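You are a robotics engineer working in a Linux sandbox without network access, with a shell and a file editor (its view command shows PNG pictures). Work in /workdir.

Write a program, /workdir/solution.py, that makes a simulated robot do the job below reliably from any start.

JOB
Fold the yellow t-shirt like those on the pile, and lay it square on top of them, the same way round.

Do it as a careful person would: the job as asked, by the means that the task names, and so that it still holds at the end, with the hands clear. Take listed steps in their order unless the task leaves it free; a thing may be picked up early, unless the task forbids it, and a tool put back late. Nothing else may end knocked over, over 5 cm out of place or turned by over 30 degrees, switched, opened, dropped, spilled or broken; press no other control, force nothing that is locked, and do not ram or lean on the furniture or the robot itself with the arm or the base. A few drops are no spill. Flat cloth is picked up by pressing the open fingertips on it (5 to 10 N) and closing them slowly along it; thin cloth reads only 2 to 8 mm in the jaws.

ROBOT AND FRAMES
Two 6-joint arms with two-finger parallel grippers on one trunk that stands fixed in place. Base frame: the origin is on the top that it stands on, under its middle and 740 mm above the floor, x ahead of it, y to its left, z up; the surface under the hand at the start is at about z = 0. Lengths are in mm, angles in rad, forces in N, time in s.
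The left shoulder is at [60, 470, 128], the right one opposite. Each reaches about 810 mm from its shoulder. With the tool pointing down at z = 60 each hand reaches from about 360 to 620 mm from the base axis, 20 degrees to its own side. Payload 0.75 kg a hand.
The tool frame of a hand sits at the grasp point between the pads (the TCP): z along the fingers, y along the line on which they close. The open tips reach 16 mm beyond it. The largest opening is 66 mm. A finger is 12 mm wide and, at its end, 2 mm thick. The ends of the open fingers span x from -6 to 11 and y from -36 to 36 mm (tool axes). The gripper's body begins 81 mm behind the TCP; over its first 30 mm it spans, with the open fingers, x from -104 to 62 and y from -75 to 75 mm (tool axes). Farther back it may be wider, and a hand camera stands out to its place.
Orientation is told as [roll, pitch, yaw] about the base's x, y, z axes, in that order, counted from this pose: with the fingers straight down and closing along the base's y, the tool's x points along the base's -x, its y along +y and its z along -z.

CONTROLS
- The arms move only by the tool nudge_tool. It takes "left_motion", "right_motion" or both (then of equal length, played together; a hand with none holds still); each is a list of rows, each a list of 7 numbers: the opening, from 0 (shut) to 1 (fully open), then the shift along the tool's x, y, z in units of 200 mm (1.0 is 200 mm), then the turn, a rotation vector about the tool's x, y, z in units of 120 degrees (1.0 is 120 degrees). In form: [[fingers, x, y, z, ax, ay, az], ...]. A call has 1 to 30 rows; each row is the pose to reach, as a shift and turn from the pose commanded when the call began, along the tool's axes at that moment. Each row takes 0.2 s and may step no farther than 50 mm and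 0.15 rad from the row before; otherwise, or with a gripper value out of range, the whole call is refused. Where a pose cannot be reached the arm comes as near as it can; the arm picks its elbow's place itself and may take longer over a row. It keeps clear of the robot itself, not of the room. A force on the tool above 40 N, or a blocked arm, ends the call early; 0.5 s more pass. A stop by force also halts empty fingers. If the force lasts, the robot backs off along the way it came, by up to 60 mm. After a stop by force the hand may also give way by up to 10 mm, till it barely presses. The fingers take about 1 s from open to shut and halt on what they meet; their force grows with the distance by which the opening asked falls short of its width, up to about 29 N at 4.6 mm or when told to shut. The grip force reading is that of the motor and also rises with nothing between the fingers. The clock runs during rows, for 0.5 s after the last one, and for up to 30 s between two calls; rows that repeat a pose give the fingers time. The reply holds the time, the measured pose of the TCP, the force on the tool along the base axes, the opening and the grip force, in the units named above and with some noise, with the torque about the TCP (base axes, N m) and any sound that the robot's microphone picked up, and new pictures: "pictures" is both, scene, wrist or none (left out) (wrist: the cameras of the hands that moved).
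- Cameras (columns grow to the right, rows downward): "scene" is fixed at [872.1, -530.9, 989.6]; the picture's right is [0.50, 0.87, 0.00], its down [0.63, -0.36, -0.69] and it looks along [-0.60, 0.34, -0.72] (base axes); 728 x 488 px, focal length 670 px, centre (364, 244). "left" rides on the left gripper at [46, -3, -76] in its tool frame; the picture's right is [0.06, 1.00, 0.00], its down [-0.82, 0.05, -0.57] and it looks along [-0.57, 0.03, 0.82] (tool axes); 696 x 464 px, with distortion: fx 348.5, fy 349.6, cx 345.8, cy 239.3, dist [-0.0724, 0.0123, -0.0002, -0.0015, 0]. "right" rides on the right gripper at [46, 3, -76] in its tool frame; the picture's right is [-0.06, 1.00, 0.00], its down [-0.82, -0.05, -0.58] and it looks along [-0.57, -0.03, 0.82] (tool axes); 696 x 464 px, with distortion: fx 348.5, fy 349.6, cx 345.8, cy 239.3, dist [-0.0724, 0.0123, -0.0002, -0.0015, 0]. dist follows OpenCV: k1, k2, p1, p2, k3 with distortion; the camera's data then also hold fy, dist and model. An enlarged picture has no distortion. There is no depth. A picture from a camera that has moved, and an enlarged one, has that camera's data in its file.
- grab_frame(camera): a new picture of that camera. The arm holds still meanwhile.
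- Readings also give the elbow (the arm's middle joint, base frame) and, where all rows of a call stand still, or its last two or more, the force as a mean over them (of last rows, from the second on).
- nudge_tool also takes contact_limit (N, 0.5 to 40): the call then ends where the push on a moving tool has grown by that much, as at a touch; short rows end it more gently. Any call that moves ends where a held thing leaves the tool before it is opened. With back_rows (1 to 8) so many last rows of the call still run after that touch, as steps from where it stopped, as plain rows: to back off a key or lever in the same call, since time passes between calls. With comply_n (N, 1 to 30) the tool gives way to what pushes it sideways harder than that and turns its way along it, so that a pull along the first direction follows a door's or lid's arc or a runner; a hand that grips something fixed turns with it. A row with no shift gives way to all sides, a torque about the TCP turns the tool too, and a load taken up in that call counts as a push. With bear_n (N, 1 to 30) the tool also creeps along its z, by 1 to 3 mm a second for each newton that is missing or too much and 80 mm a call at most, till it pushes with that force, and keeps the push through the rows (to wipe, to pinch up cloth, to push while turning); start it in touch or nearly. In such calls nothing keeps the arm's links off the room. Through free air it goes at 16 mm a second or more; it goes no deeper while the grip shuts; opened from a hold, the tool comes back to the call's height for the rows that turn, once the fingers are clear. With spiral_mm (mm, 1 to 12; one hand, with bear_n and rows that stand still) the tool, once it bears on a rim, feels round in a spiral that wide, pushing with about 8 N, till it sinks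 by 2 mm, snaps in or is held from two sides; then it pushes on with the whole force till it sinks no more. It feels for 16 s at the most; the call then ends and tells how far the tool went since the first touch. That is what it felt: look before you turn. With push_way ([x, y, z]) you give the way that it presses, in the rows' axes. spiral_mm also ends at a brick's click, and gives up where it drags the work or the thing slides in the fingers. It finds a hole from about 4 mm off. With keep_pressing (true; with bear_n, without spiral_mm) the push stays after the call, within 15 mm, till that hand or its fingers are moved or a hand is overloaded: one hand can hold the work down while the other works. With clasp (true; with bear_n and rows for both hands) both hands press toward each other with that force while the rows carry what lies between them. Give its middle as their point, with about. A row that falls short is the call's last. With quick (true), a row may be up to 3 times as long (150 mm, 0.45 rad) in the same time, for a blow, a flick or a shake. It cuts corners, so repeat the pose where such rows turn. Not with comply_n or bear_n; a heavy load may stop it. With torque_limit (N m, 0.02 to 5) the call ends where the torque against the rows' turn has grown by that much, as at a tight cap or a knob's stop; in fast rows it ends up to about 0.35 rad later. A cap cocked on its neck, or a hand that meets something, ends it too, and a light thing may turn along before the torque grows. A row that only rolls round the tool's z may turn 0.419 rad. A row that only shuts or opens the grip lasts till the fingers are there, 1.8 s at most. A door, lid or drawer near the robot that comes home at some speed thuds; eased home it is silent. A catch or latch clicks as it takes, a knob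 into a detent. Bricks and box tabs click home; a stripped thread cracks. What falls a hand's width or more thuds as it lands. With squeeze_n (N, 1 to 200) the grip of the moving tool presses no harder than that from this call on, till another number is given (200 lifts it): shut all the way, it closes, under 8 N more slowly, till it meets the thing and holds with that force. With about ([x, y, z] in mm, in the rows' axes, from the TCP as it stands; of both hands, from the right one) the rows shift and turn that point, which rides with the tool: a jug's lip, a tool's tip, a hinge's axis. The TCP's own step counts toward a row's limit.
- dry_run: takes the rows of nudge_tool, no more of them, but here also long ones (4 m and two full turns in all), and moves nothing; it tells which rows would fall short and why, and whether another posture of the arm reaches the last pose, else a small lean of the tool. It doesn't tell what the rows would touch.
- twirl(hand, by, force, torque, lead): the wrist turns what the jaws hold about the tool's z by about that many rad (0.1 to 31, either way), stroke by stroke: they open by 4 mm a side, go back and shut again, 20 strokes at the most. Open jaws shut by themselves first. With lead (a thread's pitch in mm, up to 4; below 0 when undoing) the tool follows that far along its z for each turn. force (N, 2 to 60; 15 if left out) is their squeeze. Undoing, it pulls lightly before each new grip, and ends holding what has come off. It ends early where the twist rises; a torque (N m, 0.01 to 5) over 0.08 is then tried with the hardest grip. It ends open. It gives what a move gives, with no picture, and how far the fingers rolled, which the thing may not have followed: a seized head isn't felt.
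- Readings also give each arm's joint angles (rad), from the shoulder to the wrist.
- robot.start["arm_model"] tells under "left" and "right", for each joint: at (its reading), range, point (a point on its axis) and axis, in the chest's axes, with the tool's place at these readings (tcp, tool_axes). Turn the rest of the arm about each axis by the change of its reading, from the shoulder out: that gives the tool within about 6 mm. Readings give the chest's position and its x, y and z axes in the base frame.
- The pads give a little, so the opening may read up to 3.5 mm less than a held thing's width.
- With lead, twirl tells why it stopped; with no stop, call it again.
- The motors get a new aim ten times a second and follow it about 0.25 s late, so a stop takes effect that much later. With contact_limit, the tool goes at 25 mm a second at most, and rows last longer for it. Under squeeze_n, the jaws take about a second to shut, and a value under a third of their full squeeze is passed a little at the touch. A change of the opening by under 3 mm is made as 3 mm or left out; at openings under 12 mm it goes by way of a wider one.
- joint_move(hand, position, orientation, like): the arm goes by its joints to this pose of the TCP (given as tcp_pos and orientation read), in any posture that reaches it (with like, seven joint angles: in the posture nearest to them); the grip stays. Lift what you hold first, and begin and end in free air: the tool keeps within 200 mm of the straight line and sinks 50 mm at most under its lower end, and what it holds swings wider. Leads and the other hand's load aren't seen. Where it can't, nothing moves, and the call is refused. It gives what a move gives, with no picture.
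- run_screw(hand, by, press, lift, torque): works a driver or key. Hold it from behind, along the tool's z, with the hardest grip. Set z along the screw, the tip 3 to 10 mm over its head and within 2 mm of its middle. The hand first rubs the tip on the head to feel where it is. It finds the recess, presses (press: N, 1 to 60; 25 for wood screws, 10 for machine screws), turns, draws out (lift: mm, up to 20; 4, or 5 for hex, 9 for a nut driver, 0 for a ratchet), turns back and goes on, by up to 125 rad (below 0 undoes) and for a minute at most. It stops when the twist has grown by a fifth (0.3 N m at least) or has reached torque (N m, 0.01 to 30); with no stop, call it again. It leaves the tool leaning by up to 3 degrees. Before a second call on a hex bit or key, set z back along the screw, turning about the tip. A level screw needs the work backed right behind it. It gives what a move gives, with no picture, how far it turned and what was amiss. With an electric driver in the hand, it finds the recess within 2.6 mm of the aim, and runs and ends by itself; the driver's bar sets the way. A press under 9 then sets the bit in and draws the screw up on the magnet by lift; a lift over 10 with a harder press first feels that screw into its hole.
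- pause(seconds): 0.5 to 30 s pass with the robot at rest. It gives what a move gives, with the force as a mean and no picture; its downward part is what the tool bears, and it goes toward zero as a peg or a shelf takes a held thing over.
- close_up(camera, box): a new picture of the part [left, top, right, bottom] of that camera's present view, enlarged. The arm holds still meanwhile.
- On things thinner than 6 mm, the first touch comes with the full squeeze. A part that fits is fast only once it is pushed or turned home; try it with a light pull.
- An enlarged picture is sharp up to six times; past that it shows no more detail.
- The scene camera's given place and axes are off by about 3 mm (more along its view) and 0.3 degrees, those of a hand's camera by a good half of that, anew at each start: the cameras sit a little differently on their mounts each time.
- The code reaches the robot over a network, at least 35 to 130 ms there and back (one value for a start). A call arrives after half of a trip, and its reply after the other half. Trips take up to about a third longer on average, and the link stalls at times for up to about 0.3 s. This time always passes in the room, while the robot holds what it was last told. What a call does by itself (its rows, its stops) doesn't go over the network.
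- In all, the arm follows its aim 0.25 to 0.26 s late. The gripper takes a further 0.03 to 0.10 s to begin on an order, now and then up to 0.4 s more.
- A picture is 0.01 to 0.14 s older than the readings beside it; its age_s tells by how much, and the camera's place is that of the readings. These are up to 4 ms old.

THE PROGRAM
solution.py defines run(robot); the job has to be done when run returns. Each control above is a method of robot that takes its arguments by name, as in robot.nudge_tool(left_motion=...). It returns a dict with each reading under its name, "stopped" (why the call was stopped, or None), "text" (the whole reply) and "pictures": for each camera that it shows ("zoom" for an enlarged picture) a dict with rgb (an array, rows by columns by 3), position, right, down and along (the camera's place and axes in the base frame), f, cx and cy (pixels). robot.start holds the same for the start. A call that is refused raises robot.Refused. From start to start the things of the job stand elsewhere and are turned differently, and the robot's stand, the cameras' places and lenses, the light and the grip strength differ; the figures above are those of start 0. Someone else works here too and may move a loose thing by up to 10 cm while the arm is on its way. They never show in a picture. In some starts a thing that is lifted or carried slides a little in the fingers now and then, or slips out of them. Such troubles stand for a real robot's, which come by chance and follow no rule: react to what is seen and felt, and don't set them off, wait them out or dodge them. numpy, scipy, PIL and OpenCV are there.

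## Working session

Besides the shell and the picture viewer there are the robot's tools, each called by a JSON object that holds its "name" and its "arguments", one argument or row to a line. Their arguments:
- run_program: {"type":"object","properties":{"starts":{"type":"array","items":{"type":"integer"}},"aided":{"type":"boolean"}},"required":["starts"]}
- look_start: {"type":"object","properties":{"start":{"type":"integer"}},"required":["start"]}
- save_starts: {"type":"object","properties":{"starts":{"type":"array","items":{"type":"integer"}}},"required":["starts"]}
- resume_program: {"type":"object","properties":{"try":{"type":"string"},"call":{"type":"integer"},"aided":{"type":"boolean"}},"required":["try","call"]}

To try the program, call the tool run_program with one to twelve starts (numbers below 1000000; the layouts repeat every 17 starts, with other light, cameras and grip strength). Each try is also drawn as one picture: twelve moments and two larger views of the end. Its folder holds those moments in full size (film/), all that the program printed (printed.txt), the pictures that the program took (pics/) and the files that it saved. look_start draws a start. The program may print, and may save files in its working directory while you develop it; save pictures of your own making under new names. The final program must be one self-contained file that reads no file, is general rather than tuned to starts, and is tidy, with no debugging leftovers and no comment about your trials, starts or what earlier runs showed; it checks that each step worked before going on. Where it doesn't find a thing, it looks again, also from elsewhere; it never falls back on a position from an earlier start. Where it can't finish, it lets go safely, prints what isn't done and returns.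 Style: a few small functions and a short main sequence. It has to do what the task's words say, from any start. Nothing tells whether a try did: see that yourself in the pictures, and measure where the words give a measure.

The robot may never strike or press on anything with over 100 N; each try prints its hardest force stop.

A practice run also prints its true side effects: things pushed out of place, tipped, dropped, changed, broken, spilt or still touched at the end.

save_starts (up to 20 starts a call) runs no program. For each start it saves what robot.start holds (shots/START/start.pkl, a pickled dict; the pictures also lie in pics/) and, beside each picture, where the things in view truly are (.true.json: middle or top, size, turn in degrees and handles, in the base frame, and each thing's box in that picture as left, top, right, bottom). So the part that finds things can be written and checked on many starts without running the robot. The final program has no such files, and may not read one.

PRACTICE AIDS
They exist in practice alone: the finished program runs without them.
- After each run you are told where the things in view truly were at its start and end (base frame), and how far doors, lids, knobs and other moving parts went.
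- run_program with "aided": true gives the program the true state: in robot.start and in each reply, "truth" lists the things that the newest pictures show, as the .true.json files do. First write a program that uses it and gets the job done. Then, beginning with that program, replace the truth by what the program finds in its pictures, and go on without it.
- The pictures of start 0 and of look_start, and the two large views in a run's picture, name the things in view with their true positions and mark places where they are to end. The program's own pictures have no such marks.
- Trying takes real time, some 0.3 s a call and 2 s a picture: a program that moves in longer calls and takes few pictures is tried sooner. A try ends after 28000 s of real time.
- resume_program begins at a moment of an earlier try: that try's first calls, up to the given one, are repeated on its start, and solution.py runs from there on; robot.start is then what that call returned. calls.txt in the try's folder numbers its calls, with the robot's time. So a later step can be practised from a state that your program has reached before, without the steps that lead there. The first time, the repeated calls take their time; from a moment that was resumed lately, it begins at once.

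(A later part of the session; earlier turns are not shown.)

```bash
cd /workdir; cat > dev/end_055.txt <<'EOF'
1200 316 -441 -94
1201 366 -483 -97
1202 366 -485 -92
1203 318 -488 -93
1204 327 -490 -92
1205 333 -338 -85
1206 321 -341 -90
1207 328 -494 -87
1208 363 -288 -95
1209 304 -490 -100
1210 314 -335 -94
1211 333 -384 -89
EOF
cmp solution.py dev/old/v055/solution.py && echo same; cat dev/fin3.py; rm -f /tmp/m.png; timeout 400 python3 dev/fin3.py 055; ls -la /tmp/m.png
```

```text
same
"""fin3.py RUN: last view with the true outline of the green shirt (from /tmp/end_RUN.txt: start x y turn)"""
exec(open('/workdir/dev/fin2.py').read().split("if __name__=='__main__':\n    ims=[]\n    for d in sorted(glob.glob(f'/workdir/runs/{sys.argv[1]}_start*')):\n        se")[0])
T={int(l.split()[0]):[float(x) for x in l.split()[1:]] for l in open(f'/workdir/dev/end_{sys.argv[1]}.txt')}
ims=[]
for d in sorted(glob.glob(f'/workdir/runs/{sys.argv[1]}_start*')):
    s=int(d.split('start')[-1]); x,y,t=T[s]; F=Frame((x,y),np.radians(t+90))
    v=View(jpic(aboves(d)[-1])); level([v],seams_run(d))
    G=F.world(grid(-150,150,-150,150,0.8)); im=v.plan(v.rgb,56,cv2.INTER_LINEAR,G)[...,::-1].copy()
    P=lambda a,b:(int((150-b)/.8),int((150-a)/.8))
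    cv2.rectangle(im,P(114.5,94.5),P(-114.5,-94.5),(0,120,0),1); cv2.rectangle(im,P(139.5,119.5),P(-139.5,-119.5),(0,0,255),1)
    m=blob(painted([v],(YELLOW,RED),56)); q=F.local(GRID[m]); lo,hi=np.percentile(q,(.3,99.7),axis=0); b=Box(m)
    print(s,'size',b.size,'edges far %.0f near %.0f left %.0f right %.0f'%(hi[0]-114.5,-lo[0]-114.5,hi[1]-94.5,-lo[1]-94.5),'turn %.0f'%np.degrees(b.frame.turn-F.turn),'neck %.0f'%neck(b.points),'jut',[round(b.jut(a,s)) for a,s in ((1,1),(1,-1),(0,-1),(0,1))],'fill %.2f'%b.fill)
    cv2.putText(im,str(s),(3,12),0,.5,(0,0,0),1,cv2.LINE_AA); ims.append(im)
sheet(ims,4)
1200 size [223.4 178.2] edges far -3 near 2 left -16 right 13 turn -6 neck -5 jut [7, 5, 4, 6] fill 0.98
1201 size [222.1 199.5] edges far -7 near 6 left 2 right 13 turn -3 neck 6 jut [10, 5, 4, 11] fill 0.96
1202 size [222.5 195.1] edges far -1 near 2 left -2 right 13 turn -5 neck 5 jut [5, 3, 2, 8] fill 0.98
1203 size [224.2 194. ] edges far -1 near 1 left -1 right 11 turn -3 neck 1 jut [7, 7, 2, 10] fill 0.98
1204 size [233.1 192.3] edges far 7 near 3 left 4 right 9 turn 4 neck -2 jut [15, 17, 9, 10] fill 0.92
1205 size [223.7 195.4] edges far 0 near -2 left -6 right 14 turn -1 neck 7 jut [6, 4, 2, 12] fill 0.99
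1206 size [235.1 187.6] edges far 8 near 2 left 2 right 0 turn 0 neck -2 jut [6, 7, 2, 12] fill 0.99
1207 size [231.2 195.5] edges far 5 near 0 left -3 right 18 turn -2 neck -3 jut [8, 7, 3, 15] fill 0.97
1208 size [235.5 202.5] edges far 8 near 2 left 5 right 11 turn 2 neck -4 jut [5, 5, 3, 10] fill 0.99
1209 size [227.1 192.2] edges far -2 near 3 left 3 right 6 turn -2 neck 17 jut [8, 6, 5, 13] fill 0.97
1210 size [232.4 186.1] edges far -0 near 7 left 1 right 3 turn 0 neck -6 jut [10, 9, 3, 11] fill 0.97
1211 size [233.  191.8] edges far -0 near 6 left -8 right 15 turn -1 neck 2 jut [4, 4, 2, 8] fill 0.98
-rw-r--r-- 1 agent agent 2024981 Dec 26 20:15 /tmp/m.png
```

View /tmp/m.png

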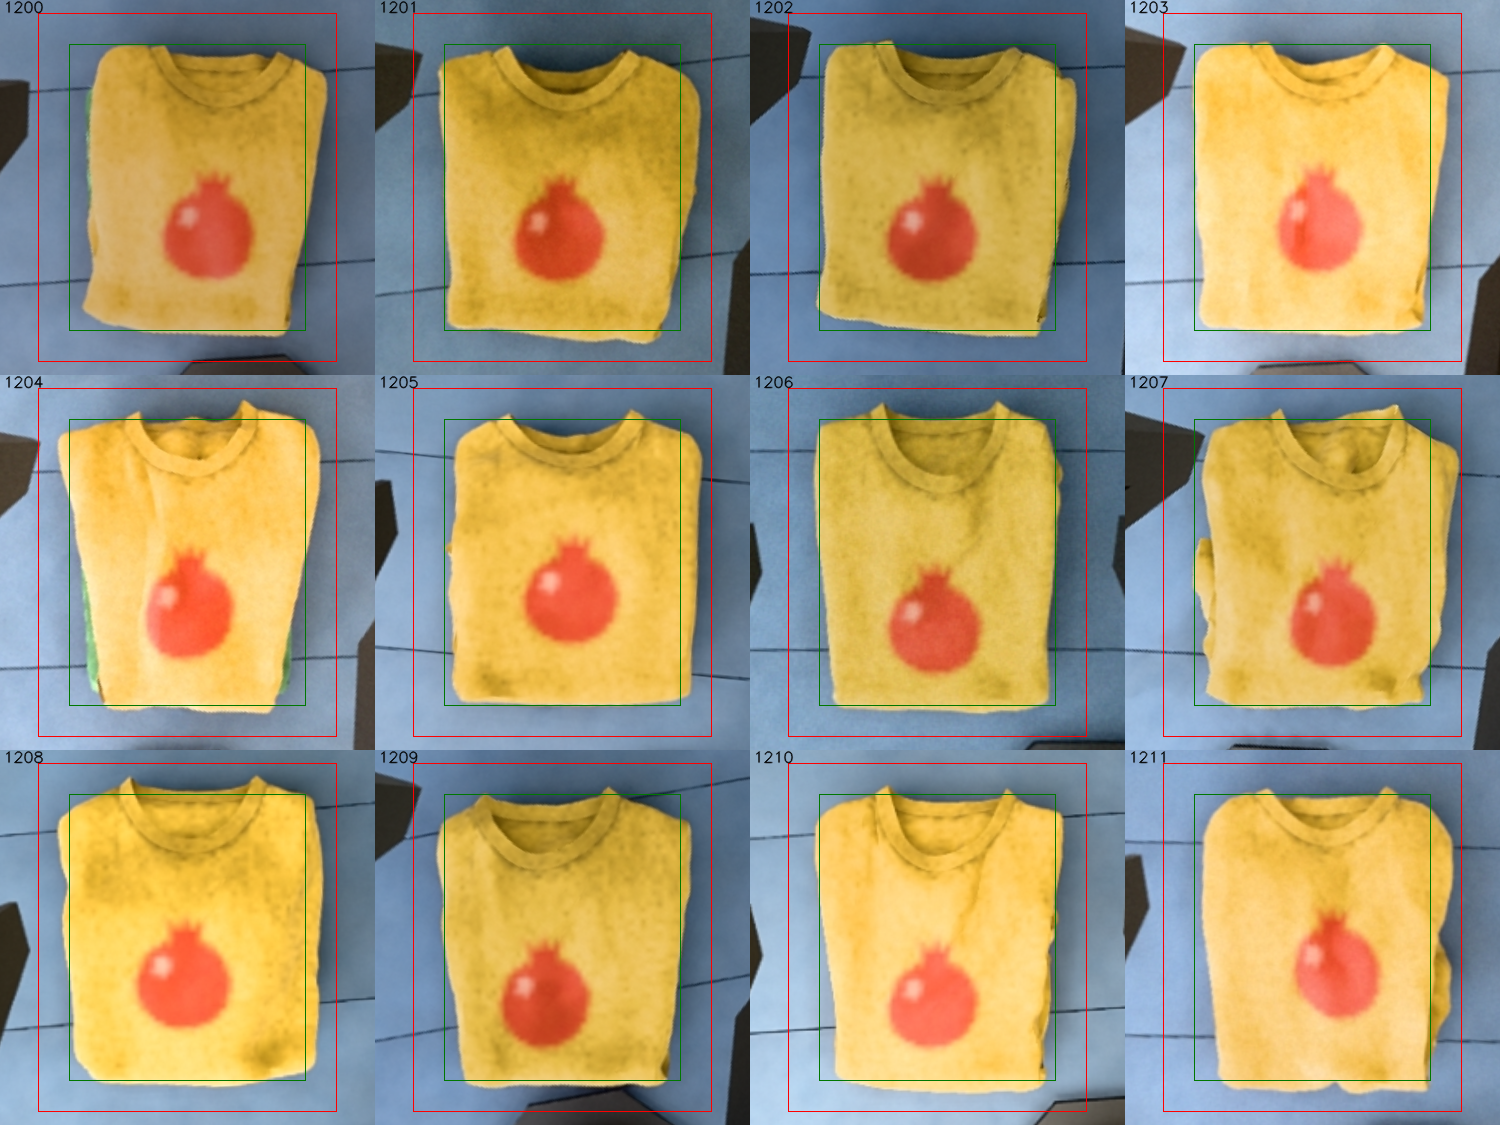

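```bash
cd /workdir; python3 -m py_compile solution.py && echo compiles; grep -nE "open\(|imread|imwrite|np\.load|np\.save|pickle|truth|aided|/workdir|/tmp" solution.py | head; grep -nE "^(import|from) " solution.py; grep -n -A14 "def jut" solution.py
sed -e 's/round(b.jut(a,s))/round(float(b.jut(a,s)),1)/' -e 's/^sheet(ims,4)//' dev/fin3.py > /tmp/fin4.py; timeout 300 python3 /tmp/fin4.py 055 | grep -E "^(1204|1207|1209)"
for s in 1204 1207; do echo == $s; tail -n 6 runs/055_start$s/printed.txt; done
```

```text
compiles
7:from contextlib import suppress
9:import cv2
10:import numpy as np
11:from scipy import ndimage, optimize
12:from scipy.spatial.transform import Rotation
511:    def jut(self, axis, sense):
512-        """How far anything sticks out beyond the run of one side."""
513-        along, out = self.points[:, 1 - axis], sense * self.points[:, axis]
514-        half = self.size[1 - axis] / 2 - 15
515-        return out.max() - np.median([out[np.abs(along - t) < 2].max(initial=0.0) for t in np.arange(-half, half, 4)])
516-
517-
518-# A flat t-shirt with its collar toward +x, from the middle of its hem; one half of the outline.
519-BODY = [(0, 165), (242, 165), (380, 134), (431, 62), (417, 0)]
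520-SLEEVE = [(242, 165), (240, 204), (330, 246), (380, 134)]
521-OPENED = 110000  # mm2 that it covers when it lies about flat
522-
523-
524-def pattern(half):
525-    """Points round an outline that is given by its half, and how deep inside it each lies; the hem's end is left out."""
1204 size [233.1 192.3] edges far 7 near 3 left 4 right 9 turn 4 neck -2 jut [14.6, 17.1, 8.7, 9.8] fill 0.92
1207 size [231.2 195.5] edges far 5 near 0 left -3 right 18 turn -2 neck -3 jut [7.9, 7.3, 3.2, 14.6] fill 0.97
1209 size [227.1 192.2] edges far -2 near 3 left 3 right 6 turn -2 neck 17 jut [8.1, 5.9, 4.9, 13.3] fill 0.97
== 1204
That attempt failed: the folded shirt has something sticking out and is not smooth
That attempt failed: the folded shirt does not show its collar in the middle
That attempt failed: the folded shirt is off the pile's edges and does not show its collar in the middle and is not smooth
That attempt failed: the folded shirt does not show its collar in the middle
That attempt failed: the folded shirt has something sticking out
Not done: the yellow shirt does not lie neatly folded on the pile.
== 1207
The yellow shirt lies folded on the pile.
```

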